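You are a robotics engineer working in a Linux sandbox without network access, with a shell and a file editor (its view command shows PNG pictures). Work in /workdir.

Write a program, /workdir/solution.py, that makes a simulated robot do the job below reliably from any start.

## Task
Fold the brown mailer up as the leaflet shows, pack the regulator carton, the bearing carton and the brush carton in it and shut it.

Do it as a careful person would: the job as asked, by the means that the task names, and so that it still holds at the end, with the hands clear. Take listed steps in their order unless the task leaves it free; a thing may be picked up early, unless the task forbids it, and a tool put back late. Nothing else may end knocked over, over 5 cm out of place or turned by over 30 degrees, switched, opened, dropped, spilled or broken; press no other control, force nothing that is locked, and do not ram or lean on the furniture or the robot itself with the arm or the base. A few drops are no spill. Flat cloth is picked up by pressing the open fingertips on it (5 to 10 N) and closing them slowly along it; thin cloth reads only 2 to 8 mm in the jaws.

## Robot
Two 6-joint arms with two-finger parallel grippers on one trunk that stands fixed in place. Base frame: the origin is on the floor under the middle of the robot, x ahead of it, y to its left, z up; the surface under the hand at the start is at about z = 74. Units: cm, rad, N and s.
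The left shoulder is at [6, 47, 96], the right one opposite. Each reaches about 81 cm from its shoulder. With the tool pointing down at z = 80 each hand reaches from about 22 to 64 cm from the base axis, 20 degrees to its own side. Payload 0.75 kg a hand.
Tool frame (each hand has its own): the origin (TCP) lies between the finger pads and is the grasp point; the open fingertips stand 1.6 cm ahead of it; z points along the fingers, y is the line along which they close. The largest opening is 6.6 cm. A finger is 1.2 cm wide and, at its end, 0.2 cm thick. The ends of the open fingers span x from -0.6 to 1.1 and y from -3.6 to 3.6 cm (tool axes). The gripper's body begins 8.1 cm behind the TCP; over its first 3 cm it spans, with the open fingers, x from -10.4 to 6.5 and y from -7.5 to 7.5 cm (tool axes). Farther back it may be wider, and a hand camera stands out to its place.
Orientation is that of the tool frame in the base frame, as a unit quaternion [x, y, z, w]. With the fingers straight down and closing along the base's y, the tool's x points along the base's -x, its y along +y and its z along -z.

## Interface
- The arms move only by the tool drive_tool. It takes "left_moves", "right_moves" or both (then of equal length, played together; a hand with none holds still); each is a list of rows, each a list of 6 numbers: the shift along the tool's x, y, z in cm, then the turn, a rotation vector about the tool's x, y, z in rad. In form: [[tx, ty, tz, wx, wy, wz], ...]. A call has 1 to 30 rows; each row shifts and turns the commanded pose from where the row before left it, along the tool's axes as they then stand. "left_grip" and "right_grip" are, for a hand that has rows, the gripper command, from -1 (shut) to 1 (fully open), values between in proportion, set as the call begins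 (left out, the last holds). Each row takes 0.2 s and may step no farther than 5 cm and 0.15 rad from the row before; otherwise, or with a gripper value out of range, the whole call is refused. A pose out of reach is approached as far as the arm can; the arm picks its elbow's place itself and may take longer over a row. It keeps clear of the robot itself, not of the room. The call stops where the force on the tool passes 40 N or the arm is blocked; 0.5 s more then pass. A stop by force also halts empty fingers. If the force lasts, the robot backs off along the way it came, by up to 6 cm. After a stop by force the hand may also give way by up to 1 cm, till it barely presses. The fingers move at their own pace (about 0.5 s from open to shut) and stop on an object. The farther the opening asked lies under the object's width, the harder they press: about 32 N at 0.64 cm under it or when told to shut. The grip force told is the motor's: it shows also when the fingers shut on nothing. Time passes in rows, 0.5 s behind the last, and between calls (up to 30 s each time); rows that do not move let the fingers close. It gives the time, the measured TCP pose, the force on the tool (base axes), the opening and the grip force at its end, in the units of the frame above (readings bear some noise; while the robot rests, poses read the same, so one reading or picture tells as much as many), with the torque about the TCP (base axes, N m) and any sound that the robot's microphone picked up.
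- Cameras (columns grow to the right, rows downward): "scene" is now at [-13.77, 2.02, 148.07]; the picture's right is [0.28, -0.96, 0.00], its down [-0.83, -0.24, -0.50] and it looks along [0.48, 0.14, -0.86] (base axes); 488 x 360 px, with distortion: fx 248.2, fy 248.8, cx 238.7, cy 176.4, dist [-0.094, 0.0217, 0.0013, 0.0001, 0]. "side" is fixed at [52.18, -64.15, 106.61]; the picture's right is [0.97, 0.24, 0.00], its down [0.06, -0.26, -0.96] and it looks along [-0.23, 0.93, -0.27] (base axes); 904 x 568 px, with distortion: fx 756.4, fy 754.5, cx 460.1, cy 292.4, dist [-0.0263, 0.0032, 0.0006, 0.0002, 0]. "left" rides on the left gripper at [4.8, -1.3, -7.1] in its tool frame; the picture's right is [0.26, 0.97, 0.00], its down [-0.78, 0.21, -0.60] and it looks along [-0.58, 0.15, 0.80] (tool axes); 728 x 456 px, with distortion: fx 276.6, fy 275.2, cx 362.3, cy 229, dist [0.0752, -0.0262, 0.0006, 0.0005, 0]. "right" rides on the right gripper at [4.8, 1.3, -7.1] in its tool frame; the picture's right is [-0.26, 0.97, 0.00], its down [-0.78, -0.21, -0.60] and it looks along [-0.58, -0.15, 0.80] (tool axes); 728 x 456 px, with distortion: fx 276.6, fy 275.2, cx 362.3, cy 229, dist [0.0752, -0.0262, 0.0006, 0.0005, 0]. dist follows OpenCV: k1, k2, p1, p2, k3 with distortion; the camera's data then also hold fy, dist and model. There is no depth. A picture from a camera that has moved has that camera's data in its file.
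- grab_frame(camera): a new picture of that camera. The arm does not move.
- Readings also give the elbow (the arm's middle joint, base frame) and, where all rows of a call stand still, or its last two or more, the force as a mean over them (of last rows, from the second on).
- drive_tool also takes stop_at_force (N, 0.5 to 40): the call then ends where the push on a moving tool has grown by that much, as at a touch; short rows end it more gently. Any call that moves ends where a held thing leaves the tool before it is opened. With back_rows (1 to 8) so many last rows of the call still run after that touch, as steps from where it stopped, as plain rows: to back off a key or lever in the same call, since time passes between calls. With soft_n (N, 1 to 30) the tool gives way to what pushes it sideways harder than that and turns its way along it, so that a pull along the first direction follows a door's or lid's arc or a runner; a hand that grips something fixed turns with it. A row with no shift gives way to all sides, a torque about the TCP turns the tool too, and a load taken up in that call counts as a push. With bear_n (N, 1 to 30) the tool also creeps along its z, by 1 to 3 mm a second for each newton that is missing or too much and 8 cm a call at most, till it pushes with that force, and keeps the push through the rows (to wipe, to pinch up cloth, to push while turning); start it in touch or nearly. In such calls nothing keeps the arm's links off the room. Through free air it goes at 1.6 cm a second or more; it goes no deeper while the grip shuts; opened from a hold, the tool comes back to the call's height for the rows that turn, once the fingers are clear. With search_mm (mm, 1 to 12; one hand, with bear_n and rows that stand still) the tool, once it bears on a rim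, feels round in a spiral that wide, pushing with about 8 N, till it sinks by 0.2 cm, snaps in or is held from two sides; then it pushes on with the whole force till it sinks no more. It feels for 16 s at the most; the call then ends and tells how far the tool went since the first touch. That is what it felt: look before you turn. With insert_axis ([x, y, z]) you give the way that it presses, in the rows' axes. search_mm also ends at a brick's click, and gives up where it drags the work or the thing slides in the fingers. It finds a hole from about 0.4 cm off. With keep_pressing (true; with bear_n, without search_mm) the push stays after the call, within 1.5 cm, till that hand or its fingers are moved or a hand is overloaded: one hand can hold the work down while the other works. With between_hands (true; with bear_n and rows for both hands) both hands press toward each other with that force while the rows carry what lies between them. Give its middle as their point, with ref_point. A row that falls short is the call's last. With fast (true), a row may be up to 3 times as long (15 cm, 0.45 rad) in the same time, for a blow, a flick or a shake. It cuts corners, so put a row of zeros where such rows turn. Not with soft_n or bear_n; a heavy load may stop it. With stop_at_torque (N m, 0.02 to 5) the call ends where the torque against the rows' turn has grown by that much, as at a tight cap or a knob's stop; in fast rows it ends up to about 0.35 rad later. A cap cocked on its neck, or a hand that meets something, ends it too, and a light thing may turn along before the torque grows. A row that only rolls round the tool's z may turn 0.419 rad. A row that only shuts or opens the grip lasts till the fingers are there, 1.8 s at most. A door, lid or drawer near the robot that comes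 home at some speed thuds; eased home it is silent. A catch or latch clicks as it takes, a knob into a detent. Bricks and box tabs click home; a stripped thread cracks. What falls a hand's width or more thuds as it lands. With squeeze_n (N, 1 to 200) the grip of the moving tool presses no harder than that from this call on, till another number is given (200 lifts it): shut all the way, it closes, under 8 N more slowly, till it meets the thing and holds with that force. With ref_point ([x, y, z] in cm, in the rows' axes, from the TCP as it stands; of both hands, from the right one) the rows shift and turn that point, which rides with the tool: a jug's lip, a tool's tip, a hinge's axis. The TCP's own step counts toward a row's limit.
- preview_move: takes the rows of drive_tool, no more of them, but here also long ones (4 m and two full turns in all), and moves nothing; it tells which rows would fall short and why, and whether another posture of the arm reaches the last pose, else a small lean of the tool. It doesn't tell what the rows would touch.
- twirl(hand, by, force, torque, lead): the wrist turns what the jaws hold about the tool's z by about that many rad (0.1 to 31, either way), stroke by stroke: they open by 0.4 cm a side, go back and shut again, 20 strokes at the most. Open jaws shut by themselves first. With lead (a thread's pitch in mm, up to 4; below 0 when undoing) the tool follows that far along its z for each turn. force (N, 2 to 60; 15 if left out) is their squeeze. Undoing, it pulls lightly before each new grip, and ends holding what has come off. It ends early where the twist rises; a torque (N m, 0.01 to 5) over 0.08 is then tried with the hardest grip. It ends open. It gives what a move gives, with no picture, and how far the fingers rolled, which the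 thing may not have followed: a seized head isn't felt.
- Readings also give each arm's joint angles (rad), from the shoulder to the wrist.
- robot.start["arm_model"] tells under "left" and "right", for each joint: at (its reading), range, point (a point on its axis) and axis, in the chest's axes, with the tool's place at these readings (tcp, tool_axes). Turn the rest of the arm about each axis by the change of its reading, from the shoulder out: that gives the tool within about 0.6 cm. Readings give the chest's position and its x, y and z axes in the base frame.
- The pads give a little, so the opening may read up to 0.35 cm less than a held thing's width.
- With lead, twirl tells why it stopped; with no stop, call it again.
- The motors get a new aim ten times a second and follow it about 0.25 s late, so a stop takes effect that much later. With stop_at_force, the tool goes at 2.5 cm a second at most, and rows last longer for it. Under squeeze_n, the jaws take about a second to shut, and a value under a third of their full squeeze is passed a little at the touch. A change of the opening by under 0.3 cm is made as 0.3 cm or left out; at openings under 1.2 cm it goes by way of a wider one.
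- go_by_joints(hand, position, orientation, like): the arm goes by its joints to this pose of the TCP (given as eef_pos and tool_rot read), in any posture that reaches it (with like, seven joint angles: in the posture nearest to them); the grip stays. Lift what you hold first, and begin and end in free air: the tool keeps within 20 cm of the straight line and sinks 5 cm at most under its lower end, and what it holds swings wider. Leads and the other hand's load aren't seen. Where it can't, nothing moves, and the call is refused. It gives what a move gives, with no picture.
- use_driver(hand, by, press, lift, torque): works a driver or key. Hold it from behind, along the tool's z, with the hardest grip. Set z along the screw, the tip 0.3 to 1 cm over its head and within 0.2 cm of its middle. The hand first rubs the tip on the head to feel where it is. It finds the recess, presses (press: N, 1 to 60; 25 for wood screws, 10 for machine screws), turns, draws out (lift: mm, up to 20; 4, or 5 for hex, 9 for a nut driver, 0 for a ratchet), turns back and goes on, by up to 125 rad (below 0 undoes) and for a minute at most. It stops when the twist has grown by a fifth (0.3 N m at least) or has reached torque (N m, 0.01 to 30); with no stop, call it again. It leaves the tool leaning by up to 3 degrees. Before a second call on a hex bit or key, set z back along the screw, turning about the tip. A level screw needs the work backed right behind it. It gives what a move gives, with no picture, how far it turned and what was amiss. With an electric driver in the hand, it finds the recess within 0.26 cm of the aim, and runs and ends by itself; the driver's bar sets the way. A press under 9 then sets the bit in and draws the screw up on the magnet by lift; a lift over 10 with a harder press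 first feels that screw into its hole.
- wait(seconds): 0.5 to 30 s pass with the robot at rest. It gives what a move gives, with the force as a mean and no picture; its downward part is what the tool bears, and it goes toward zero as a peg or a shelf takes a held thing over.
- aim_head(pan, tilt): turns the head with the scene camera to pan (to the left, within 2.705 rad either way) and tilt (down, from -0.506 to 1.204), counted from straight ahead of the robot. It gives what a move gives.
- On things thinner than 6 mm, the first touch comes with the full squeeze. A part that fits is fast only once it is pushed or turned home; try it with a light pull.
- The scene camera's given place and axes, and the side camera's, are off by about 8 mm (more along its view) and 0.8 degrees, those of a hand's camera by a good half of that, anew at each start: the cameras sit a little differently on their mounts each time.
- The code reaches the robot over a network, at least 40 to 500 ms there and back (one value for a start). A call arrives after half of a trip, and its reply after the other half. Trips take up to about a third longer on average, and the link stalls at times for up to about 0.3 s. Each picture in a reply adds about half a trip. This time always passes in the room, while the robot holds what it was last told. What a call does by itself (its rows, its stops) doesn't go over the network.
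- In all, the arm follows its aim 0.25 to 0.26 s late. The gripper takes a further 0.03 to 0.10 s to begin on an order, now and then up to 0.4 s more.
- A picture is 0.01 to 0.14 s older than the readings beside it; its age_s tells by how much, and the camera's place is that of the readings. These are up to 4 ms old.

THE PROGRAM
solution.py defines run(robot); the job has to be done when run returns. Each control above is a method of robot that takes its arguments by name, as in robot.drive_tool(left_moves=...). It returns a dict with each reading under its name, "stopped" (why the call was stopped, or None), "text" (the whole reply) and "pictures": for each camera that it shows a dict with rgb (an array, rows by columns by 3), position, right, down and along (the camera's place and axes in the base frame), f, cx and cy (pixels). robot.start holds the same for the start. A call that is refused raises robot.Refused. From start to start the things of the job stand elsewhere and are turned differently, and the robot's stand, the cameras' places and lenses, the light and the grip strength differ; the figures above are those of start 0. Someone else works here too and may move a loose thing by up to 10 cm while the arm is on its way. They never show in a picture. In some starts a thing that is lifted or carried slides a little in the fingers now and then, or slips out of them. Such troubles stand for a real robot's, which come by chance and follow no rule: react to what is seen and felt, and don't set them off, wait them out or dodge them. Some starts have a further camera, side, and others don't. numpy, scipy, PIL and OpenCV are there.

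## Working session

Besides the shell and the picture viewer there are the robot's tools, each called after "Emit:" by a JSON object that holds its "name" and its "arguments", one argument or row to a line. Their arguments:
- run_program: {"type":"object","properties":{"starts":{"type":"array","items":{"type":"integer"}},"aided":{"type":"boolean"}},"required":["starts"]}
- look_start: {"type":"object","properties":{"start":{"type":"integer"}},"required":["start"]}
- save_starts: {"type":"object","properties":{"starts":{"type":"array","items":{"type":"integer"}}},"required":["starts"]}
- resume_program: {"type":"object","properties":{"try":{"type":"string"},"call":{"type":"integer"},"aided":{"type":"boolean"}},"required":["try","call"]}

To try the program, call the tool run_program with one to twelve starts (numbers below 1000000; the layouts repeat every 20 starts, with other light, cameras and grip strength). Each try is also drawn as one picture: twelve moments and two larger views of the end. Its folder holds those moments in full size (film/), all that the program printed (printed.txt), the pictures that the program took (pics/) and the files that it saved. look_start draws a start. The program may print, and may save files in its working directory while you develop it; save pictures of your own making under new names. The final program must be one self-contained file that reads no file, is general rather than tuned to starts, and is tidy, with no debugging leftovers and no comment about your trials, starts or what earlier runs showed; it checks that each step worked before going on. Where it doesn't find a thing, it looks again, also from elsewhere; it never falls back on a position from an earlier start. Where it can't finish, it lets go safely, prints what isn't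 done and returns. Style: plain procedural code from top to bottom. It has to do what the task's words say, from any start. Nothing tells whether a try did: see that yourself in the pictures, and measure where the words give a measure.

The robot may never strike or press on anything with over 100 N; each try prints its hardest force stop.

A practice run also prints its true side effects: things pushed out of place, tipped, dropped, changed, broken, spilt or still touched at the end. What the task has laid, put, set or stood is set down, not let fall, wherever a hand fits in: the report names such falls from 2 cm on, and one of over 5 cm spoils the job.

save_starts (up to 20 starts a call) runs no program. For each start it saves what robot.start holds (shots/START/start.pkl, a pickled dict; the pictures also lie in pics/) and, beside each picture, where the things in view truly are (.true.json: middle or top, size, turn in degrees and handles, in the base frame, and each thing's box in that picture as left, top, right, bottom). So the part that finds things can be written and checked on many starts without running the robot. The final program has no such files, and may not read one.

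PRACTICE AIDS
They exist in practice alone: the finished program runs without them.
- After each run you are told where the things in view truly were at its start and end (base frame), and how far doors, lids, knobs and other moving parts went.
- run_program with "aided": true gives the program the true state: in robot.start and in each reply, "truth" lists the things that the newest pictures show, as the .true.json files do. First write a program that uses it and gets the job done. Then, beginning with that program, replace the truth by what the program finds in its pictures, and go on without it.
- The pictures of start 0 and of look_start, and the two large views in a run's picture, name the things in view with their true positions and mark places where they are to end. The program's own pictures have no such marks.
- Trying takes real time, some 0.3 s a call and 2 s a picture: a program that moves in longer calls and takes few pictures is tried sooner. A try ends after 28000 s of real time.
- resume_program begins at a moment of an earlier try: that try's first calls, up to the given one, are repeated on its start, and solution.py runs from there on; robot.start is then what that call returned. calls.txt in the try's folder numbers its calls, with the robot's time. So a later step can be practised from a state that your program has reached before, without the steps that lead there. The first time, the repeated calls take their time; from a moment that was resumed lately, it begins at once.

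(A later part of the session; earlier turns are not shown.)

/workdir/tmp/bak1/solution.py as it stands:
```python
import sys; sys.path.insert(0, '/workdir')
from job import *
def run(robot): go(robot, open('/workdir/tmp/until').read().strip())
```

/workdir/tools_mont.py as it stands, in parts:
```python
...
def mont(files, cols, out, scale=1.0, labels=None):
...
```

Emit:
{"name": "run_program", "arguments": {
  "starts": [302,305,307,309,311,312,313,315,318],
  "aided": false
}}

```text
start 302: the program ran to its end; ended at 1137 s after 516 calls; force stops 0; side effects: none; picture: runs/094_start302/film.png
truly, at the start (base frame, cm): brown mailer middle [38.8, 20.9, 74.1], turned -12.0 degrees; regulator carton middle [47.6, -6.7, 75.0], turned 156.0 degrees; brown mailer inside top [38.9, 21.3, 74.3], turned -12.0 degrees; bearing carton middle [64.0, 9.5, 74.8], turned 22.0 degrees; brush carton middle [56.7, 1.9, 74.8], turned -107.0 degrees; brown mailer back wall middle [40.6, 29.8, 74.1], turned to -0.0 degrees (shut 90.0, open 0.0); brown mailer left back ear middle [29.8, 31.9, 74.1], turned to 0.0 degrees (shut 90.0, open 0.0); brown mailer lid middle [42.4, 38.6, 74.1], turned to -0.0 degrees (shut 90.0, open 0.0); brown mailer right back ear middle [51.4, 27.5, 74.1], turned to 0.0 degrees (shut 90.0, open 0.0); brown mailer left outer wall middle [26.7, 23.4, 74.1], turned to -0.0 degrees (shut 90.0, open 0.0); brown mailer left lid wing middle [32.4, 40.6, 74.1], turned to 0.0 degrees (shut 90.0, open 0.0); brown mailer right outer wall middle [50.8, 18.4, 74.1], turned to -0.0 degrees (shut 90.0, open 0.0); brown mailer front wall middle [36.9, 12.0, 74.1], turned to 0.0 degrees (shut 90.0, open 0.0); brown mailer right lid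 wing middle [52.5, 36.5, 74.1], turned to 0.0 degrees (shut 90.0, open 0.0); brown mailer left wall top middle [23.0, 24.1, 74.1], turned to 0.0 degrees (shut 90.0, open 0.0); brown mailer left front ear middle [26.2, 14.3, 74.1], turned to -0.0 degrees (shut 90.0, open 0.0)
truly, at the end (base frame, cm): brown mailer middle [36.3, 0.8, 74.1], turned -90.0 degrees; regulator carton middle [36.5, 3.6, 75.3], turned 179.0 degrees; brown mailer inside top [36.7, 0.8, 74.3], turned -90.0 degrees; bearing carton middle [34.7, 4.4, 77.1], turned 92.0 degrees; brush carton middle [35.1, -2.6, 75.1], turned 3.0 degrees; brown mailer left wall top middle [36.3, 9.3, 81.1], turned to 80.0 degrees (shut 90.0, open 0.0); brown mailer right wall top middle [36.3, -7.7, 81.1], turned to 80.3 degrees (shut 90.0, open 0.0); brown mailer left outer wall middle [36.3, 9.7, 77.6], turned to 89.7 degrees (shut 90.0, open 0.0); brown mailer left front ear middle [33.1, 9.3, 77.5], turned to 89.5 degrees (shut 90.0, open 0.0); brown mailer right outer wall middle [36.3, -8.0, 77.6], turned to 89.7 degrees (shut 90.0, open 0.0); brown mailer left inner wall middle [36.3, 8.9, 77.8], turned to 99.3 degrees (shut 90.0, open 0.0); brown mailer right front ear middle [33.2, -7.7, 77.5], turned to 89.5 degrees (shut 90.0, open 0.0); brown mailer left lid wing middle [36.5, 8.4, 78.3], turned to 91.3 degrees (shut 90.0, open 0.0); brown mailer right inner wall middle [36.3, -7.3, 77.8], turned to 99.0 degrees (shut 90.0, open 0.0); brown mailer right lid wing middle [36.5, -6.9, 78.3], turned to 89.2 degrees (shut 90.0, open 0.0); brown mailer left back ear middle [39.4, 9.3, 77.4], turned to 89.5 degrees (shut 90.0, open 0.0)
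truly, parts that move: brown mailer back wall turns from 90 (shut) to 0 (open) degrees: -0 at the start, -0 to 157.5 on the way, 89.4 at the end; brown mailer left back ear turns from 90 (shut) to 0 (open) degrees: 0 at the start, -57.1 to 170.4 on the way, 89.5 at the end; brown mailer lid turns from 90 (shut) to 0 (open) degrees: -0 at the start, -0.9 to 91.5 on the way, 91.5 at the end; brown mailer right back ear turns from 90 (shut) to 0 (open) degrees: 0 at the start, -57.1 to 157.9 on the way, 89.5 at the end; brown mailer left outer wall turns from 90 (shut) to 0 (open) degrees: -0 at the start, -0.2 to 90.3 on the way, 89.7 at the end; brown mailer left lid wing turns from 90 (shut) to 0 (open) degrees: 0 at the start, -14.6 to 170.5 on the way, 91.3 at the end; brown mailer right outer wall turns from 90 (shut) to 0 (open) degrees: -0 at the start, -0.5 to 90.3 on the way, 89.7 at the end; brown mailer front wall turns from 90 (shut) to 0 (open) degrees: 0 at the start, 0 to 147.6 on the way, 89.4 at the end
The mailer is folded, packed and shut.

start 305: the program ran to its end; ended at 1180 s after 615 calls; force stops 0; side effects: none; picture: runs/094_start305/film.png
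truly, at the start (base frame, cm): brown mailer middle [26.2, 22.2, 74.1], turned -41.0 degrees; regulator carton middle [42.6, -5.6, 75.0], turned 65.0 degrees; brown mailer inside top [26.4, 22.5, 74.3], turned -41.0 degrees; bearing carton middle [51.6, 10.5, 74.8], turned 58.0 degrees; brush carton middle [59.7, 5.3, 74.8], turned 2.0 degrees; brown mailer back wall middle [32.1, 29.1, 74.1], turned to -0.0 degrees (shut 90.0, open 0.0); brown mailer lid middle [37.9, 35.9, 74.1], turned to -0.0 degrees (shut 90.0, open 0.0); brown mailer right back ear middle [40.4, 21.9, 74.1], turned to 0.0 degrees (shut 90.0, open 0.0); brown mailer left back ear middle [23.7, 36.2, 74.1], turned to 0.0 degrees (shut 90.0, open 0.0); brown mailer right lid wing middle [45.7, 29.2, 74.1], turned to 0.0 degrees (shut 90.0, open 0.0); brown mailer left lid wing middle [30.1, 42.6, 74.1], turned to 0.0 degrees (shut 90.0, open 0.0); brown mailer right outer wall middle [35.5, 14.2, 74.1], turned to -0.0 degrees (shut 90.0, open 0.0); brown mailer left outer wall middle [16.8, 30.2, 74.1], turned to -0.0 degrees (shut 90.0, open 0.0); brown mailer tuck flap middle [43.5, 42.4, 74.1], turned to -0.0 degrees (shut 90.0, open 0.0); brown mailer right wall top middle [38.4, 11.8, 74.1], turned to 0.0 degrees (shut 90.0, open 0.0); brown mailer front wall middle [20.3, 15.4, 74.1], turned to 0.0 degrees (shut 90.0, open 0.0)
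truly, at the end (base frame, cm): brown mailer middle [36.9, 1.7, 74.1], turned -86.0 degrees; regulator carton middle [37.3, 4.7, 75.3], turned 5.0 degrees; brown mailer inside top [37.3, 1.7, 74.3], turned -86.0 degrees; bearing carton middle [35.2, 5.3, 77.1], turned 7.0 degrees; brush carton middle [36.6, -1.6, 75.1], turned -174.0 degrees; brown mailer left wall top middle [36.2, 10.2, 81.1], turned to 80.2 degrees (shut 90.0, open 0.0); brown mailer right wall top middle [37.5, -6.8, 81.1], turned to 80.2 degrees (shut 90.0, open 0.0); brown mailer left outer wall middle [36.2, 10.5, 77.6], turned to 89.7 degrees (shut 90.0, open 0.0); brown mailer right front ear middle [34.4, -7.0, 77.5], turned to 89.5 degrees (shut 90.0, open 0.0); brown mailer right outer wall middle [37.6, -7.1, 77.6], turned to 89.7 degrees (shut 90.0, open 0.0); brown mailer left lid wing middle [36.4, 9.4, 78.3], turned to 89.2 degrees (shut 90.0, open 0.0); brown mailer left inner wall middle [36.2, 9.8, 77.8], turned to 99.1 degrees (shut 90.0, open 0.0); brown mailer right inner wall middle [37.5, -6.4, 77.8], turned to 99.1 degrees (shut 90.0, open 0.0); brown mailer right lid wing middle [37.6, -6.0, 78.3], turned to 89.2 degrees (shut 90.0, open 0.0); brown mailer left back ear middle [39.3, 10.4, 77.4], turned to 89.5 degrees (shut 90.0, open 0.0); brown mailer right back ear middle [40.6, -6.5, 77.4], turned to 89.5 degrees (shut 90.0, open 0.0)
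truly, parts that move: brown mailer back wall turns from 90 (shut) to 0 (open) degrees: -0 at the start, -0.1 to 161.2 on the way, 90.4 at the end; brown mailer lid turns from 90 (shut) to 0 (open) degrees: -0 at the start, -1.2 to 91.5 on the way, 91.5 at the end; brown mailer right back ear turns from 90 (shut) to 0 (open) degrees: 0 at the start, -69 to 155.6 on the way, 89.5 at the end; brown mailer left back ear turns from 90 (shut) to 0 (open) degrees: 0 at the start, -69 to 169.6 on the way, 89.5 at the end; brown mailer right lid wing turns from 90 (shut) to 0 (open) degrees: 0 at the start, 0 to 171.1 on the way, 89.2 at the end; brown mailer left lid wing turns from 90 (shut) to 0 (open) degrees: 0 at the start, -16.8 to 172 on the way, 89.2 at the end; brown mailer right outer wall turns from 90 (shut) to 0 (open) degrees: -0 at the start, -0.4 to 90.4 on the way, 89.7 at the end; brown mailer left outer wall turns from 90 (shut) to 0 (open) degrees: -0 at the start, -0.1 to 90.4 on the way, 89.7 at the end
The mailer is folded, packed and shut.

start 307: the program ran to its end; ended at 1073 s after 506 calls; force stops 0; side effects: none; picture: runs/094_start307/film.png
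truly, at the start (base frame, cm): brown mailer middle [36.2, 25.0, 74.1], turned -10.0 degrees; regulator carton middle [49.5, -8.2, 75.0], turned -120.0 degrees; brown mailer inside top [36.2, 25.4, 74.3], turned -10.0 degrees; bearing carton middle [51.2, 5.7, 74.8], turned 133.0 degrees; brush carton middle [61.4, 5.6, 74.8], turned -12.0 degrees; brown mailer front wall middle [34.6, 16.1, 74.1], turned to 0.0 degrees (shut 90.0, open 0.0); brown mailer right front ear middle [45.5, 14.3, 74.1], turned to -0.0 degrees (shut 90.0, open 0.0); brown mailer back wall middle [37.7, 34.0, 74.1], turned to -0.0 degrees (shut 90.0, open 0.0); brown mailer left outer wall middle [24.0, 27.1, 74.1], turned to -0.0 degrees (shut 90.0, open 0.0); brown mailer left front ear middle [23.8, 18.0, 74.1], turned to -0.0 degrees (shut 90.0, open 0.0); brown mailer left back ear middle [26.8, 35.7, 74.1], turned to 0.0 degrees (shut 90.0, open 0.0); brown mailer left wall top middle [20.3, 27.7, 74.1], turned to 0.0 degrees (shut 90.0, open 0.0); brown mailer right outer wall middle [48.3, 23.0, 74.1], turned to -0.0 degrees (shut 90.0, open 0.0); large heat sink middle [58.3, -17.1, 75.4], turned -39.0 degrees; brown mailer right back ear middle [48.5, 32.0, 74.1], turned to 0.0 degrees (shut 90.0, open 0.0); brown mailer left inner wall middle [16.6, 28.4, 74.1], turned to 0.0 degrees (shut 90.0, open 0.0)
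truly, at the end (base frame, cm): brown mailer middle [36.5, 1.8, 74.1], turned -90.0 degrees; regulator carton middle [36.5, 4.5, 75.3], turned 1.0 degrees; brown mailer inside top [36.9, 1.8, 74.3], turned -90.0 degrees; bearing carton middle [35.9, 5.4, 77.1], turned 0.0 degrees; brush carton middle [36.6, -1.5, 75.1], turned -180.0 degrees; brown mailer left wall top middle [36.4, 10.3, 81.1], turned to 79.7 degrees (shut 90.0, open 0.0); brown mailer right wall top middle [36.5, -6.7, 81.1], turned to 79.7 degrees (shut 90.0, open 0.0); brown mailer left outer wall middle [36.4, 10.7, 77.6], turned to 89.7 degrees (shut 90.0, open 0.0); brown mailer left front ear middle [33.2, 10.3, 77.5], turned to 89.5 degrees (shut 90.0, open 0.0); brown mailer left lid wing middle [36.6, 9.6, 78.3], turned to 89.2 degrees (shut 90.0, open 0.0); brown mailer left inner wall middle [36.4, 10.0, 77.8], turned to 99.6 degrees (shut 90.0, open 0.0); brown mailer right outer wall middle [36.5, -7.0, 77.6], turned to 89.7 degrees (shut 90.0, open 0.0); brown mailer right front ear middle [33.3, -6.7, 77.5], turned to 89.5 degrees (shut 90.0, open 0.0); brown mailer right inner wall middle [36.5, -6.3, 77.8], turned to 99.6 degrees (shut 90.0, open 0.0); brown mailer right lid wing middle [36.7, -5.9, 78.3], turned to 89.5 degrees (shut 90.0, open 0.0); brown mailer left back ear middle [39.5, 10.3, 77.4], turned to 89.5 degrees (shut 90.0, open 0.0)
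truly, parts that move: brown mailer front wall turns from 90 (shut) to 0 (open) degrees: 0 at the start, 0 to 146.8 on the way, 89.3 at the end; brown mailer right front ear turns from 90 (shut) to 0 (open) degrees: -0 at the start, -20.6 to 162 on the way, 89.5 at the end; brown mailer back wall turns from 90 (shut) to 0 (open) degrees: -0 at the start, -0 to 155.7 on the way, 89.4 at the end; brown mailer left outer wall turns from 90 (shut) to 0 (open) degrees: -0 at the start, -0.3 to 90.3 on the way, 89.7 at the end; brown mailer left front ear turns from 90 (shut) to 0 (open) degrees: -0 at the start, -20.6 to 152.8 on the way, 89.5 at the end; brown mailer left back ear turns from 90 (shut) to 0 (open) degrees: 0 at the start, -50.9 to 172 on the way, 89.5 at the end; brown mailer left wall top turns from 90 (shut) to 0 (open) degrees: 0 at the start, -3.2 to 92.2 on the way, 79.7 at the end; brown mailer right outer wall turns from 90 (shut) to 0 (open) degrees: -0 at the start, -0.2 to 90.3 on the way, 89.7 at the end
The mailer is folded, packed and shut.

start 309: the program ran to its end; ended at 1105 s after 506 calls; force stops 0; side effects: none; picture: runs/094_start309/film.png
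truly, at the start (base frame, cm): brown mailer middle [28.5, -2.8, 74.1], turned -62.0 degrees; regulator carton middle [33.6, -33.3, 75.0], turned -137.0 degrees; brown mailer inside top [28.8, -2.6, 74.3], turned -62.0 degrees; bearing carton middle [44.4, -33.5, 74.8], turned -116.0 degrees; brush carton middle [52.9, -19.5, 74.8], turned -96.0 degrees; brown mailer right inner wall middle [37.6, -20.3, 74.1], turned to 0.0 degrees (shut 90.0, open 0.0); brown mailer right wall top middle [35.9, -17.0, 74.1], turned to 0.0 degrees (shut 90.0, open 0.0); lead frame middle [34.9, -49.6, 74.4], turned -98.0 degrees; large heat sink middle [24.2, -48.3, 75.4], turned -84.0 degrees; brown mailer right front ear middle [25.6, -16.7, 74.1], turned to -0.0 degrees (shut 90.0, open 0.0); brown mailer back wall middle [36.5, 1.5, 74.1], turned to -0.0 degrees (shut 90.0, open 0.0); brown mailer right outer wall middle [34.1, -13.7, 74.1], turned to -0.0 degrees (shut 90.0, open 0.0); small heat sink middle [43.6, -49.8, 74.7], turned -80.0 degrees; brown mailer left outer wall middle [22.8, 8.2, 74.1], turned to -0.0 degrees (shut 90.0, open 0.0); brown mailer left back ear middle [31.3, 11.2, 74.1], turned to 0.0 degrees (shut 90.0, open 0.0); brown mailer front wall middle [20.4, -6.9, 74.1], turned to 0.0 degrees (shut 90.0, open 0.0)
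truly, at the end (base frame, cm): brown mailer middle [34.9, 1.7, 74.1], turned -88.0 degrees; regulator carton middle [34.7, 4.7, 75.3], turned 4.0 degrees; brown mailer inside top [35.3, 1.7, 74.3], turned -88.0 degrees; bearing carton middle [33.4, 5.2, 77.1], turned 3.0 degrees; brush carton middle [34.3, -1.9, 75.1], turned 3.0 degrees; brown mailer left wall top middle [34.6, 10.2, 81.1], turned to 80.2 degrees (shut 90.0, open 0.0); brown mailer right wall top middle [35.2, -6.8, 81.1], turned to 80.1 degrees (shut 90.0, open 0.0); brown mailer left outer wall middle [34.6, 10.6, 77.6], turned to 89.7 degrees (shut 90.0, open 0.0); brown mailer left front ear middle [31.4, 10.1, 77.5], turned to 89.5 degrees (shut 90.0, open 0.0); brown mailer left lid wing middle [34.8, 9.4, 78.3], turned to 89.2 degrees (shut 90.0, open 0.0); brown mailer left inner wall middle [34.6, 9.8, 77.8], turned to 99.1 degrees (shut 90.0, open 0.0); brown mailer right front ear middle [32.1, -6.9, 77.5], turned to 89.5 degrees (shut 90.0, open 0.0); brown mailer right outer wall middle [35.3, -7.1, 77.6], turned to 89.7 degrees (shut 90.0, open 0.0); brown mailer left back ear middle [37.6, 10.3, 77.4], turned to 89.5 degrees (shut 90.0, open 0.0); brown mailer right inner wall middle [35.2, -6.4, 77.8], turned to 99.2 degrees (shut 90.0, open 0.0); brown mailer right lid wing middle [35.4, -6.0, 78.3], turned to 89.6 degrees (shut 90.0, open 0.0)
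truly, parts that move: brown mailer right inner wall turns from 90 (shut) to 0 (open) degrees: 0 at the start, 0 to 112.1 on the way, 99.2 at the end; brown mailer right wall top turns from 90 (shut) to 0 (open) degrees: 0 at the start, -3.1 to 89.8 on the way, 80.1 at the end; brown mailer right front ear turns from 90 (shut) to 0 (open) degrees: -0 at the start, -21.4 to 153.1 on the way, 89.5 at the end; brown mailer back wall turns from 90 (shut) to 0 (open) degrees: -0 at the start, -0.2 to 159.6 on the way, 90.4 at the end; brown mailer right outer wall turns from 90 (shut) to 0 (open) degrees: -0 at the start, -3.2 to 90.3 on the way, 89.7 at the end; brown mailer left outer wall turns from 90 (shut) to 0 (open) degrees: -0 at the start, -0.1 to 90.3 on the way, 89.7 at the end; brown mailer left back ear turns from 90 (shut) to 0 (open) degrees: 0 at the start, -63.3 to 169.7 on the way, 89.5 at the end; brown mailer front wall turns from 90 (shut) to 0 (open) degrees: 0 at the start, 0 to 147 on the way, 89.4 at the end
The mailer is folded, packed and shut.

start 311: the program ran to its end; ended at 1163 s after 514 calls; force stops 0; side effects: none; picture: runs/094_start311/film.png
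truly, at the start (base frame, cm): brown mailer middle [30.3, 10.2, 74.1], turned -29.0 degrees; regulator carton middle [43.8, -11.4, 75.0], turned 117.0 degrees; brown mailer inside top [30.5, 10.6, 74.3], turned -29.0 degrees; bearing carton middle [57.2, -2.3, 74.8], turned 34.0 degrees; brush carton middle [55.5, 11.1, 74.8], turned -56.0 degrees; brown mailer right front ear middle [35.6, -2.9, 74.1], turned to -0.0 degrees (shut 90.0, open 0.0); brown mailer front wall middle [25.9, 2.3, 74.1], turned to 0.0 degrees (shut 90.0, open 0.0); brown mailer right wall top middle [44.4, 2.5, 74.1], turned to 0.0 degrees (shut 90.0, open 0.0); brown mailer right outer wall middle [41.1, 4.3, 74.1], turned to -0.0 degrees (shut 90.0, open 0.0); brown mailer right inner wall middle [47.6, 0.7, 74.1], turned to 0.0 degrees (shut 90.0, open 0.0); brown mailer back wall middle [34.7, 18.2, 74.1], turned to -0.0 degrees (shut 90.0, open 0.0); brown mailer lid middle [39.0, 26.0, 74.1], turned to -0.0 degrees (shut 90.0, open 0.0); brown mailer left lid wing middle [30.1, 31.0, 74.1], turned to 0.0 degrees (shut 90.0, open 0.0); brown mailer left back ear middle [25.0, 23.4, 74.1], turned to 0.0 degrees (shut 90.0, open 0.0); large heat sink middle [54.8, -20.6, 75.4], turned -39.0 degrees; brown mailer right lid wing middle [48.0, 21.0, 74.1], turned to 0.0 degrees (shut 90.0, open 0.0)
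truly, at the end (base frame, cm): brown mailer middle [34.4, 2.1, 74.1], turned -87.0 degrees; regulator carton middle [34.4, 4.9, 75.3], turned 5.0 degrees; brown mailer inside top [34.8, 2.1, 74.3], turned -87.0 degrees; bearing carton middle [33.8, 5.5, 77.1], turned -178.0 degrees; brush carton middle [33.9, -1.6, 75.1], turned 2.0 degrees; brown mailer left wall top middle [33.9, 10.6, 81.1], turned to 80.0 degrees (shut 90.0, open 0.0); brown mailer right wall top middle [34.8, -6.4, 81.1], turned to 80.0 degrees (shut 90.0, open 0.0); brown mailer right front ear middle [31.6, -6.5, 77.5], turned to 89.5 degrees (shut 90.0, open 0.0); brown mailer left outer wall middle [33.9, 10.9, 77.6], turned to 89.7 degrees (shut 90.0, open 0.0); brown mailer right outer wall middle [34.8, -6.7, 77.6], turned to 89.7 degrees (shut 90.0, open 0.0); brown mailer left front ear middle [30.8, 10.5, 77.5], turned to 89.5 degrees (shut 90.0, open 0.0); brown mailer left inner wall middle [34.0, 10.2, 77.8], turned to 99.3 degrees (shut 90.0, open 0.0); brown mailer left lid wing middle [34.2, 9.8, 78.3], turned to 89.4 degrees (shut 90.0, open 0.0); brown mailer right inner wall middle [34.8, -6.0, 77.8], turned to 99.3 degrees (shut 90.0, open 0.0); brown mailer right lid wing middle [34.9, -5.6, 78.3], turned to 89.9 degrees (shut 90.0, open 0.0); brown mailer left back ear middle [37.0, 10.8, 77.4], turned to 89.5 degrees (shut 90.0, open 0.0)
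truly, parts that move: brown mailer right front ear turns from 90 (shut) to 0 (open) degrees: -0 at the start, -26.2 to 154.2 on the way, 89.5 at the end; brown mailer front wall turns from 90 (shut) to 0 (open) degrees: 0 at the start, 0 to 148.8 on the way, 89.4 at the end; brown mailer right wall top turns from 90 (shut) to 0 (open) degrees: 0 at the start, -3.2 to 91.8 on the way, 80 at the end; brown mailer right outer wall turns from 90 (shut) to 0 (open) degrees: -0 at the start, -2 to 90.3 on the way, 89.7 at the end; brown mailer right inner wall turns from 90 (shut) to 0 (open) degrees: 0 at the start, 0 to 110.6 on the way, 99.3 at the end; brown mailer back wall turns from 90 (shut) to 0 (open) degrees: -0 at the start, -0.1 to 158.6 on the way, 90 at the end; brown mailer lid turns from 90 (shut) to 0 (open) degrees: -0 at the start, -1.9 to 91.5 on the way, 91.5 at the end; brown mailer left lid wing turns from 90 (shut) to 0 (open) degrees: 0 at the start, -16.9 to 171.2 on the way, 89.4 at the end
The mailer is folded, packed and shut.

start 312: the program ran to its end; ended at 1105 s after 522 calls; force stops 1, the hardest at 40 N; side effects: none; picture: runs/094_start312/film.png
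truly, at the start (base frame, cm): brown mailer middle [30.2, 13.9, 74.1], turned -21.0 degrees; regulator carton middle [49.3, -6.3, 75.0], turned -71.0 degrees; brown mailer inside top [30.3, 14.3, 74.3], turned -21.0 degrees; bearing carton middle [35.0, -4.6, 74.8], turned 22.0 degrees; brush carton middle [64.0, 12.6, 74.8], turned 7.0 degrees; brown mailer back wall middle [33.5, 22.4, 74.1], turned to -0.0 degrees (shut 90.0, open 0.0); brown mailer lid middle [36.7, 30.8, 74.1], turned to -0.0 degrees (shut 90.0, open 0.0); brown mailer right back ear middle [43.7, 18.3, 74.1], turned to 0.0 degrees (shut 90.0, open 0.0); brown mailer right lid wing middle [46.3, 27.0, 74.1], turned to 0.0 degrees (shut 90.0, open 0.0); brown mailer left back ear middle [23.2, 26.3, 74.1], turned to 0.0 degrees (shut 90.0, open 0.0); brown mailer left lid wing middle [27.1, 34.5, 74.1], turned to 0.0 degrees (shut 90.0, open 0.0); brown mailer right outer wall middle [41.7, 9.5, 74.1], turned to -0.0 degrees (shut 90.0, open 0.0); brown mailer tuck flap middle [39.8, 38.8, 74.1], turned to -0.0 degrees (shut 90.0, open 0.0); brown mailer front wall middle [26.9, 5.5, 74.1], turned to 0.0 degrees (shut 90.0, open 0.0); brown mailer left outer wall middle [18.7, 18.4, 74.1], turned to -0.0 degrees (shut 90.0, open 0.0); brown mailer right front ear middle [37.2, 1.6, 74.1], turned to -0.0 degrees (shut 90.0, open 0.0)
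truly, at the end (base frame, cm): brown mailer middle [36.4, 1.2, 74.1], turned -89.0 degrees; regulator carton middle [36.3, 3.7, 75.3], turned -177.0 degrees; brown mailer inside top [36.8, 1.2, 74.3], turned -89.0 degrees; bearing carton middle [35.1, 4.8, 77.1], turned 1.0 degrees; brush carton middle [35.6, -2.7, 75.1], turned 2.0 degrees; brown mailer left wall top middle [36.2, 9.7, 81.1], turned to 80.7 degrees (shut 90.0, open 0.0); brown mailer right wall top middle [36.5, -7.3, 81.1], turned to 79.8 degrees (shut 90.0, open 0.0); brown mailer left outer wall middle [36.2, 10.0, 77.6], turned to 89.7 degrees (shut 90.0, open 0.0); brown mailer left front ear middle [33.1, 9.6, 77.5], turned to 89.5 degrees (shut 90.0, open 0.0); brown mailer left inner wall middle [36.2, 9.3, 77.8], turned to 98.6 degrees (shut 90.0, open 0.0); brown mailer right outer wall middle [36.5, -7.7, 77.6], turned to 89.7 degrees (shut 90.0, open 0.0); brown mailer left lid wing middle [36.4, 8.8, 78.3], turned to 91.1 degrees (shut 90.0, open 0.0); brown mailer right front ear middle [33.3, -7.4, 77.5], turned to 89.5 degrees (shut 90.0, open 0.0); brown mailer right inner wall middle [36.5, -7.0, 77.8], turned to 99.5 degrees (shut 90.0, open 0.0); brown mailer right lid wing middle [36.7, -6.5, 78.3], turned to 89.7 degrees (shut 90.0, open 0.0); brown mailer left back ear middle [39.3, 9.7, 77.4], turned to 89.5 degrees (shut 90.0, open 0.0)
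truly, parts that move: brown mailer back wall turns from 90 (shut) to 0 (open) degrees: -0 at the start, -0.1 to 157.8 on the way, 89.9 at the end; brown mailer lid turns from 90 (shut) to 0 (open) degrees: -0 at the start, -1.9 to 91.5 on the way, 91.5 at the end; brown mailer right back ear turns from 90 (shut) to 0 (open) degrees: 0 at the start, -58 to 157 on the way, 89.5 at the end; brown mailer right lid wing turns from 90 (shut) to 0 (open) degrees: 0 at the start, -13.7 to 172 on the way, 89.7 at the end; brown mailer left back ear turns from 90 (shut) to 0 (open) degrees: 0 at the start, -58 to 171.9 on the way, 89.5 at the end; brown mailer left lid wing turns from 90 (shut) to 0 (open) degrees: 0 at the start, -16.1 to 170.5 on the way, 91.1 at the end; brown mailer right outer wall turns from 90 (shut) to 0 (open) degrees: -0 at the start, -0.2 to 90.3 on the way, 89.7 at the end; brown mailer tuck flap turns from 90 (shut) to 0 (open) degrees: -0 at the start, -13.9 to 120.5 on the way, 88.1 at the end
The mailer is folded, packed and shut.

start 313: the program ran to its end; ended at 1059 s after 477 calls; force stops 0; side effects: none; picture: runs/094_start313/film.png
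truly, at the start (base frame, cm): brown mailer middle [34.0, 4.8, 74.1], turned -72.0 degrees; regulator carton middle [30.6, -29.8, 75.0], turned 89.0 degrees; brown mailer inside top [34.4, 4.9, 74.3], turned -72.0 degrees; bearing carton middle [46.7, -29.9, 74.8], turned -8.0 degrees; brush carton middle [51.0, -14.5, 74.8], turned -154.0 degrees; brown mailer back wall middle [42.7, 7.6, 74.1], turned to -0.0 degrees (shut 90.0, open 0.0); brown mailer front wall middle [25.4, 2.0, 74.1], turned to 0.0 degrees (shut 90.0, open 0.0); brown mailer left outer wall middle [30.3, 16.5, 74.1], turned to -0.0 degrees (shut 90.0, open 0.0); brown mailer right inner wall middle [40.1, -14.0, 74.1], turned to 0.0 degrees (shut 90.0, open 0.0); brown mailer left back ear middle [39.2, 18.0, 74.1], turned to 0.0 degrees (shut 90.0, open 0.0); brown mailer left front ear middle [22.1, 12.5, 74.1], turned to -0.0 degrees (shut 90.0, open 0.0); brown mailer left wall top middle [29.1, 20.1, 74.1], turned to 0.0 degrees (shut 90.0, open 0.0); brown mailer right outer wall middle [37.8, -6.9, 74.1], turned to -0.0 degrees (shut 90.0, open 0.0); brown mailer right wall top middle [39.0, -10.5, 74.1], turned to 0.0 degrees (shut 90.0, open 0.0); brown mailer right back ear middle [46.0, -2.9, 74.1], turned to 0.0 degrees (shut 90.0, open 0.0); large heat sink middle [29.2, -43.3, 75.4], turned -84.0 degrees
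truly, at the end (base frame, cm): brown mailer middle [34.4, 2.1, 74.1], turned -87.0 degrees; regulator carton middle [34.7, 4.9, 75.3], turned 5.0 degrees; brown mailer inside top [34.8, 2.1, 74.3], turned -87.0 degrees; bearing carton middle [33.2, 5.4, 77.1], turned 4.0 degrees; brush carton middle [33.6, -1.7, 75.1], turned 4.0 degrees; brown mailer left wall top middle [34.0, 10.6, 81.1], turned to 80.3 degrees (shut 90.0, open 0.0); brown mailer right wall top middle [34.9, -6.4, 81.1], turned to 80.0 degrees (shut 90.0, open 0.0); brown mailer left outer wall middle [33.9, 10.9, 77.6], turned to 89.7 degrees (shut 90.0, open 0.0); brown mailer right front ear middle [31.8, -6.6, 77.5], turned to 89.5 degrees (shut 90.0, open 0.0); brown mailer left front ear middle [30.8, 10.4, 77.5], turned to 89.5 degrees (shut 90.0, open 0.0); brown mailer right outer wall middle [34.9, -6.8, 77.6], turned to 89.7 degrees (shut 90.0, open 0.0); brown mailer left inner wall middle [34.0, 10.2, 77.8], turned to 99.1 degrees (shut 90.0, open 0.0); brown mailer left lid wing middle [34.2, 9.8, 78.3], turned to 89.8 degrees (shut 90.0, open 0.0); brown mailer right inner wall middle [34.9, -6.1, 77.8], turned to 99.3 degrees (shut 90.0, open 0.0); brown mailer right lid wing middle [35.0, -5.5, 78.3], turned to 91.8 degrees (shut 90.0, open 0.0); brown mailer left back ear middle [37.0, 10.7, 77.4], turned to 89.5 degrees (shut 90.0, open 0.0)
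truly, parts that move: brown mailer back wall turns from 90 (shut) to 0 (open) degrees: -0 at the start, -0.1 to 161 on the way, 90 at the end; brown mailer front wall turns from 90 (shut) to 0 (open) degrees: 0 at the start, 0 to 146.6 on the way, 89.4 at the end; brown mailer left outer wall turns from 90 (shut) to 0 (open) degrees: -0 at the start, -0.1 to 90.4 on the way, 89.7 at the end; brown mailer right inner wall turns from 90 (shut) to 0 (open) degrees: 0 at the start, 0 to 111.2 on the way, 99.3 at the end; brown mailer left back ear turns from 90 (shut) to 0 (open) degrees: 0 at the start, -68.7 to 170 on the way, 89.5 at the end; brown mailer left front ear turns from 90 (shut) to 0 (open) degrees: -0 at the start, -19.8 to 151.7 on the way, 89.5 at the end; brown mailer left wall top turns from 90 (shut) to 0 (open) degrees: 0 at the start, -3.1 to 94.7 on the way, 80.3 at the end; brown mailer right outer wall turns from 90 (shut) to 0 (open) degrees: -0 at the start, -3.8 to 90.4 on the way, 89.7 at the end
The mailer is folded, packed and shut.

start 315: the program ran to its end; ended at 1063 s after 481 calls; force stops 0; side effects: none; picture: runs/094_start315/film.png
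truly, at the start (base frame, cm): brown mailer middle [31.1, 2.8, 74.1], turned -92.0 degrees; regulator carton middle [24.9, -29.9, 75.0], turned 90.0 degrees; brown mailer inside top [31.5, 2.8, 74.3], turned -92.0 degrees; bearing carton middle [40.4, -29.4, 74.8], turned -38.0 degrees; brush carton middle [50.4, -17.2, 74.8], turned 179.0 degrees; lead frame middle [39.9, -44.6, 74.4], turned -98.0 degrees; large heat sink middle [29.2, -43.3, 75.4], turned -84.0 degrees; small heat sink middle [48.6, -44.8, 74.7], turned -80.0 degrees; brown mailer front wall middle [22.0, 3.2, 74.1], turned to 0.0 degrees (shut 90.0, open 0.0); brown mailer right inner wall middle [30.3, -17.0, 74.1], turned to 0.0 degrees (shut 90.0, open 0.0); brown mailer left outer wall middle [31.6, 15.1, 74.1], turned to -0.0 degrees (shut 90.0, open 0.0); brown mailer left front ear middle [22.6, 14.1, 74.1], turned to -0.0 degrees (shut 90.0, open 0.0); brown mailer back wall middle [40.2, 2.4, 74.1], turned to -0.0 degrees (shut 90.0, open 0.0); brown mailer right wall top middle [30.5, -13.3, 74.1], turned to 0.0 degrees (shut 90.0, open 0.0); brown mailer right outer wall middle [30.6, -9.5, 74.1], turned to -0.0 degrees (shut 90.0, open 0.0); brown mailer right front ear middle [21.7, -7.9, 74.1], turned to -0.0 degrees (shut 90.0, open 0.0)
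truly, at the end (base frame, cm): brown mailer middle [35.3, 1.2, 74.1], turned -87.0 degrees; regulator carton middle [35.2, 4.1, 75.3], turned -176.0 degrees; brown mailer inside top [35.7, 1.2, 74.3], turned -87.0 degrees; bearing carton middle [33.7, 4.6, 77.1], turned 5.0 degrees; brush carton middle [34.5, -2.8, 75.1], turned 4.0 degrees; brown mailer right wall top middle [35.7, -7.3, 81.1], turned to 80.3 degrees (shut 90.0, open 0.0); brown mailer left wall top middle [34.8, 9.7, 81.1], turned to 79.9 degrees (shut 90.0, open 0.0); brown mailer right front ear middle [32.5, -7.5, 77.5], turned to 89.5 degrees (shut 90.0, open 0.0); brown mailer right outer wall middle [35.7, -7.6, 77.6], turned to 89.7 degrees (shut 90.0, open 0.0); brown mailer right inner wall middle [35.7, -6.9, 77.8], turned to 99.0 degrees (shut 90.0, open 0.0); brown mailer right lid wing middle [35.8, -6.5, 78.3], turned to 90.2 degrees (shut 90.0, open 0.0); brown mailer left outer wall middle [34.8, 10.1, 77.6], turned to 89.7 degrees (shut 90.0, open 0.0); brown mailer left front ear middle [31.6, 9.5, 77.5], turned to 89.5 degrees (shut 90.0, open 0.0); brown mailer left inner wall middle [34.8, 9.3, 77.8], turned to 99.4 degrees (shut 90.0, open 0.0); brown mailer left lid wing middle [35.0, 9.0, 78.3], turned to 89.2 degrees (shut 90.0, open 0.0); brown mailer right back ear middle [38.8, -7.1, 77.4], turned to 89.5 degrees (shut 90.0, open 0.0)
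truly, parts that move: brown mailer front wall turns from 90 (shut) to 0 (open) degrees: 0 at the start, 0 to 147.3 on the way, 89.3 at the end; brown mailer right inner wall turns from 90 (shut) to 0 (open) degrees: 0 at the start, 0 to 110.9 on the way, 99 at the end; brown mailer left outer wall turns from 90 (shut) to 0 (open) degrees: -0 at the start, -0.1 to 90.4 on the way, 89.7 at the end; brown mailer left front ear turns from 90 (shut) to 0 (open) degrees: -0 at the start, -21.1 to 151.7 on the way, 89.5 at the end; brown mailer back wall turns from 90 (shut) to 0 (open) degrees: -0 at the start, -0.1 to 158.3 on the way, 89.9 at the end; brown mailer right wall top turns from 90 (shut) to 0 (open) degrees: 0 at the start, -3.2 to 96.5 on the way, 80.3 at the end; brown mailer right outer wall turns from 90 (shut) to 0 (open) degrees: -0 at the start, -3.2 to 90.4 on the way, 89.7 at the end; brown mailer right front ear turns from 90 (shut) to 0 (open) degrees: -0 at the start, -21.1 to 153.3 on the way, 89.5 at the end
The mailer is folded, packed and shut.

start 318: the program ran to its end; ended at 1206 s after 568 calls; force stops 0; side effects: none; picture: runs/094_start318/film.png
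truly, at the start (base frame, cm): brown mailer middle [27.2, 19.8, 74.1], turned -73.0 degrees; regulator carton middle [44.6, -12.5, 75.0], turned 12.0 degrees; brown mailer inside top [27.6, 19.9, 74.3], turned -73.0 degrees; bearing carton middle [50.0, 5.7, 74.8], turned -58.0 degrees; brush carton middle [57.9, 14.5, 74.8], turned 150.0 degrees; brown mailer left back ear middle [32.6, 32.9, 74.1], turned to 0.0 degrees (shut 90.0, open 0.0); brown mailer left lid wing middle [41.5, 34.8, 74.1], turned to 0.0 degrees (shut 90.0, open 0.0); brown mailer back wall middle [35.9, 22.4, 74.1], turned to -0.0 degrees (shut 90.0, open 0.0); brown mailer left outer wall middle [23.7, 31.6, 74.1], turned to -0.0 degrees (shut 90.0, open 0.0); brown mailer left wall top middle [22.6, 35.2, 74.1], turned to 0.0 degrees (shut 90.0, open 0.0); brown mailer lid middle [44.5, 25.0, 74.1], turned to -0.0 degrees (shut 90.0, open 0.0); brown mailer left inner wall middle [21.5, 38.8, 74.1], turned to 0.0 degrees (shut 90.0, open 0.0); brown mailer tuck flap middle [52.7, 27.4, 74.1], turned to -0.0 degrees (shut 90.0, open 0.0); brown mailer left front ear middle [15.4, 27.8, 74.1], turned to -0.0 degrees (shut 90.0, open 0.0); brown mailer right back ear middle [38.9, 11.8, 74.1], turned to 0.0 degrees (shut 90.0, open 0.0); brown mailer right lid wing middle [47.4, 15.1, 74.1], turned to 0.0 degrees (shut 90.0, open 0.0)
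truly, at the end (base frame, cm): brown mailer middle [36.3, 2.0, 74.1], turned -87.0 degrees; regulator carton middle [36.8, 5.1, 75.3], turned 6.0 degrees; brown mailer inside top [36.7, 2.0, 74.3], turned -87.0 degrees; bearing carton middle [35.3, 5.5, 77.1], turned -176.0 degrees; brush carton middle [35.5, -1.6, 75.1], turned -177.0 degrees; brown mailer left wall top middle [35.9, 10.5, 81.1], turned to 81.3 degrees (shut 90.0, open 0.0); brown mailer right wall top middle [36.7, -6.5, 81.0], turned to 92.7 degrees (shut 90.0, open 0.0); brown mailer left outer wall middle [35.9, 10.9, 77.6], turned to 89.7 degrees (shut 90.0, open 0.0); brown mailer left front ear middle [32.8, 10.4, 77.5], turned to 89.5 degrees (shut 90.0, open 0.0); brown mailer right outer wall middle [36.7, -6.8, 77.6], turned to 89.6 degrees (shut 90.0, open 0.0); brown mailer right front ear middle [33.5, -6.6, 77.5], turned to 89.5 degrees (shut 90.0, open 0.0); brown mailer left lid wing middle [36.1, 9.8, 78.3], turned to 89.2 degrees (shut 90.0, open 0.0); brown mailer left inner wall middle [35.9, 10.1, 77.8], turned to 98.0 degrees (shut 90.0, open 0.0); brown mailer right lid wing middle [36.8, -5.7, 78.3], turned to 89.7 degrees (shut 90.0, open 0.0); brown mailer right inner wall middle [36.7, -6.1, 77.6], turned to 86.7 degrees (shut 90.0, open 0.0); brown mailer left back ear middle [39.0, 10.7, 77.4], turned to 89.5 degrees (shut 90.0, open 0.0)
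truly, parts that move: brown mailer left back ear turns from 90 (shut) to 0 (open) degrees: 0 at the start, -54.3 to 166.5 on the way, 89.5 at the end; brown mailer left lid wing turns from 90 (shut) to 0 (open) degrees: 0 at the start, -11 to 170.8 on the way, 89.2 at the end; brown mailer back wall turns from 90 (shut) to 0 (open) degrees: -0 at the start, -0.1 to 156.8 on the way, 90.2 at the end; brown mailer left outer wall turns from 90 (shut) to 0 (open) degrees: -0 at the start, -0.1 to 90.4 on the way, 89.7 at the end; brown mailer left wall top turns from 90 (shut) to 0 (open) degrees: 0 at the start, -3.2 to 93.8 on the way, 81.3 at the end; brown mailer lid turns from 90 (shut) to 0 (open) degrees: -0 at the start, -1.6 to 91.5 on the way, 91.5 at the end; brown mailer left inner wall turns from 90 (shut) to 0 (open) degrees: 0 at the start, 0 to 110.6 on the way, 98 at the end; brown mailer tuck flap turns from 90 (shut) to 0 (open) degrees: -0 at the start, -14.6 to 119 on the way, 88.1 at the end
The mailer is folded, packed and shut.
```

View /workdir/runs/094_start318/film.png

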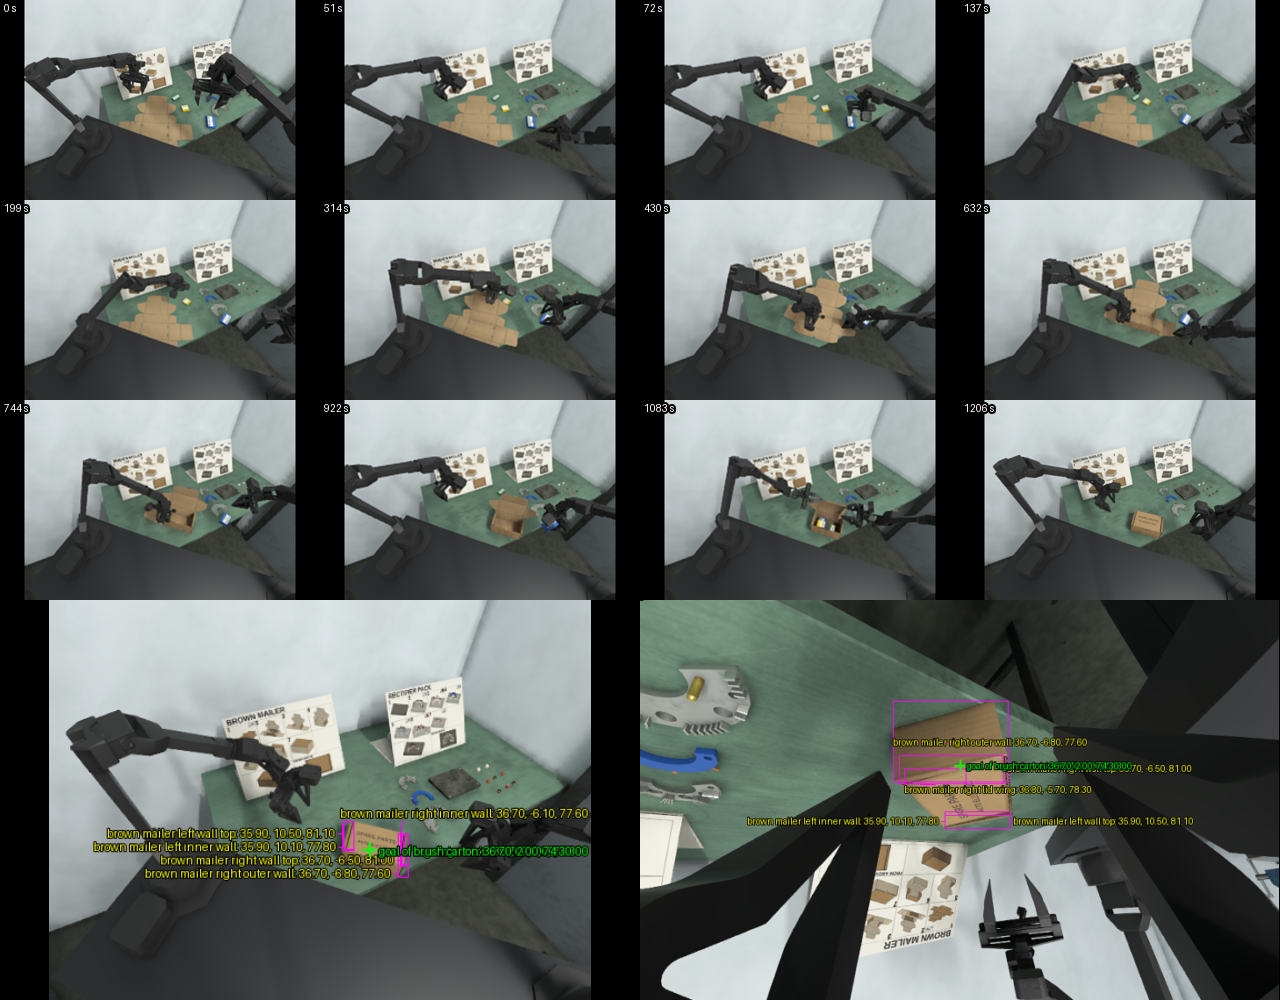

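```bash
cd /workdir; ls runs/094_start318 runs/094_start318/film; cat runs/094_start318/printed.txt; echo; grep -n -i "click\|stopped\|force" runs/094_start318/calls.txt | head -40; echo; head -5 runs/094_start318/calls.txt; echo; grep -n -i "stop" runs/094_start312/calls.txt | head -40; cat tools_mont.py | head -40
```

```text
runs/094_start318:
calls.txt
film
film.png
pics
printed.txt
solution.py

runs/094_start318/film:
00_0s.png
01_51s.png
02_72s.png
03_137s.png
04_199s.png
05_314s.png
06_430s.png
07_632s.png
08_744s.png
09_922s.png
10_1083s.png
11_1206s.png
The mailer is folded, packed and shut.


1 6.7 s drive_tool
2 7.9 s drive_tool
3 13.2 s drive_tool
4 13.4 s grab_frame
5 18.2 s drive_tool

import sys, cv2, numpy as np
def mont(files, cols, out, scale=1.0, labels=None):
    ims=[cv2.imread(f) if isinstance(f,str) else f for f in files]
    ims=[cv2.resize(i,None,fx=scale,fy=scale,interpolation=cv2.INTER_AREA if scale<1 else cv2.INTER_CUBIC) for i in ims]
    h=max(i.shape[0] for i in ims); w=max(i.shape[1] for i in ims)
    rows=(len(ims)+cols-1)//cols
    M=np.zeros((rows*h,cols*w,3),np.uint8)
    for k,i in enumerate(ims):
        r,c=divmod(k,cols); M[r*h:r*h+i.shape[0],c*w:c*w+i.shape[1]]=i
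        if labels: cv2.putText(M,str(labels[k]),(c*w+4,r*h+18),cv2.FONT_HERSHEY_SIMPLEX,0.6,(0,255,255),2)
    cv2.imwrite(out,M)
```

```bash
cd /workdir; python3 - <<'E'
import glob,cv2
from tools_mont import mont
S=[302,305,307,309,311,312,313,315,318]
ends=[sorted(glob.glob(f'runs/094_start{s}/film/*.png'))[-1] for s in S]
print(cv2.imread(ends[0]).shape)
mont(ends,3,'tmp/end094.png',1.0,S)
E
ls runs/094_start302/pics | tail -30; for s in 302 305 307 309 311 312 313 315 318; do cmp solution.py runs/094_start$s/solution.py || echo diff $s; done; grep -v "drive_tool$\|grab_frame$" runs/094_start312/calls.txt | head -30
```

```text
(400, 640, 3)
442_left.json
442_left.png
445_left.json
445_left.png
461_left.json
461_left.png
465_left.json
465_left.png
468_left.json
468_left.png
471_left.json
471_left.png
488_left.json
488_left.png
492_left.json
492_left.png
495_right.json
495_right.png
498_left.json
498_left.png
516_scene.json
516_scene.png
533_scene.json
533_scene.png
539_right.json
539_right.png
542_left.json
542_left.png
570_right.json
570_right.png
```

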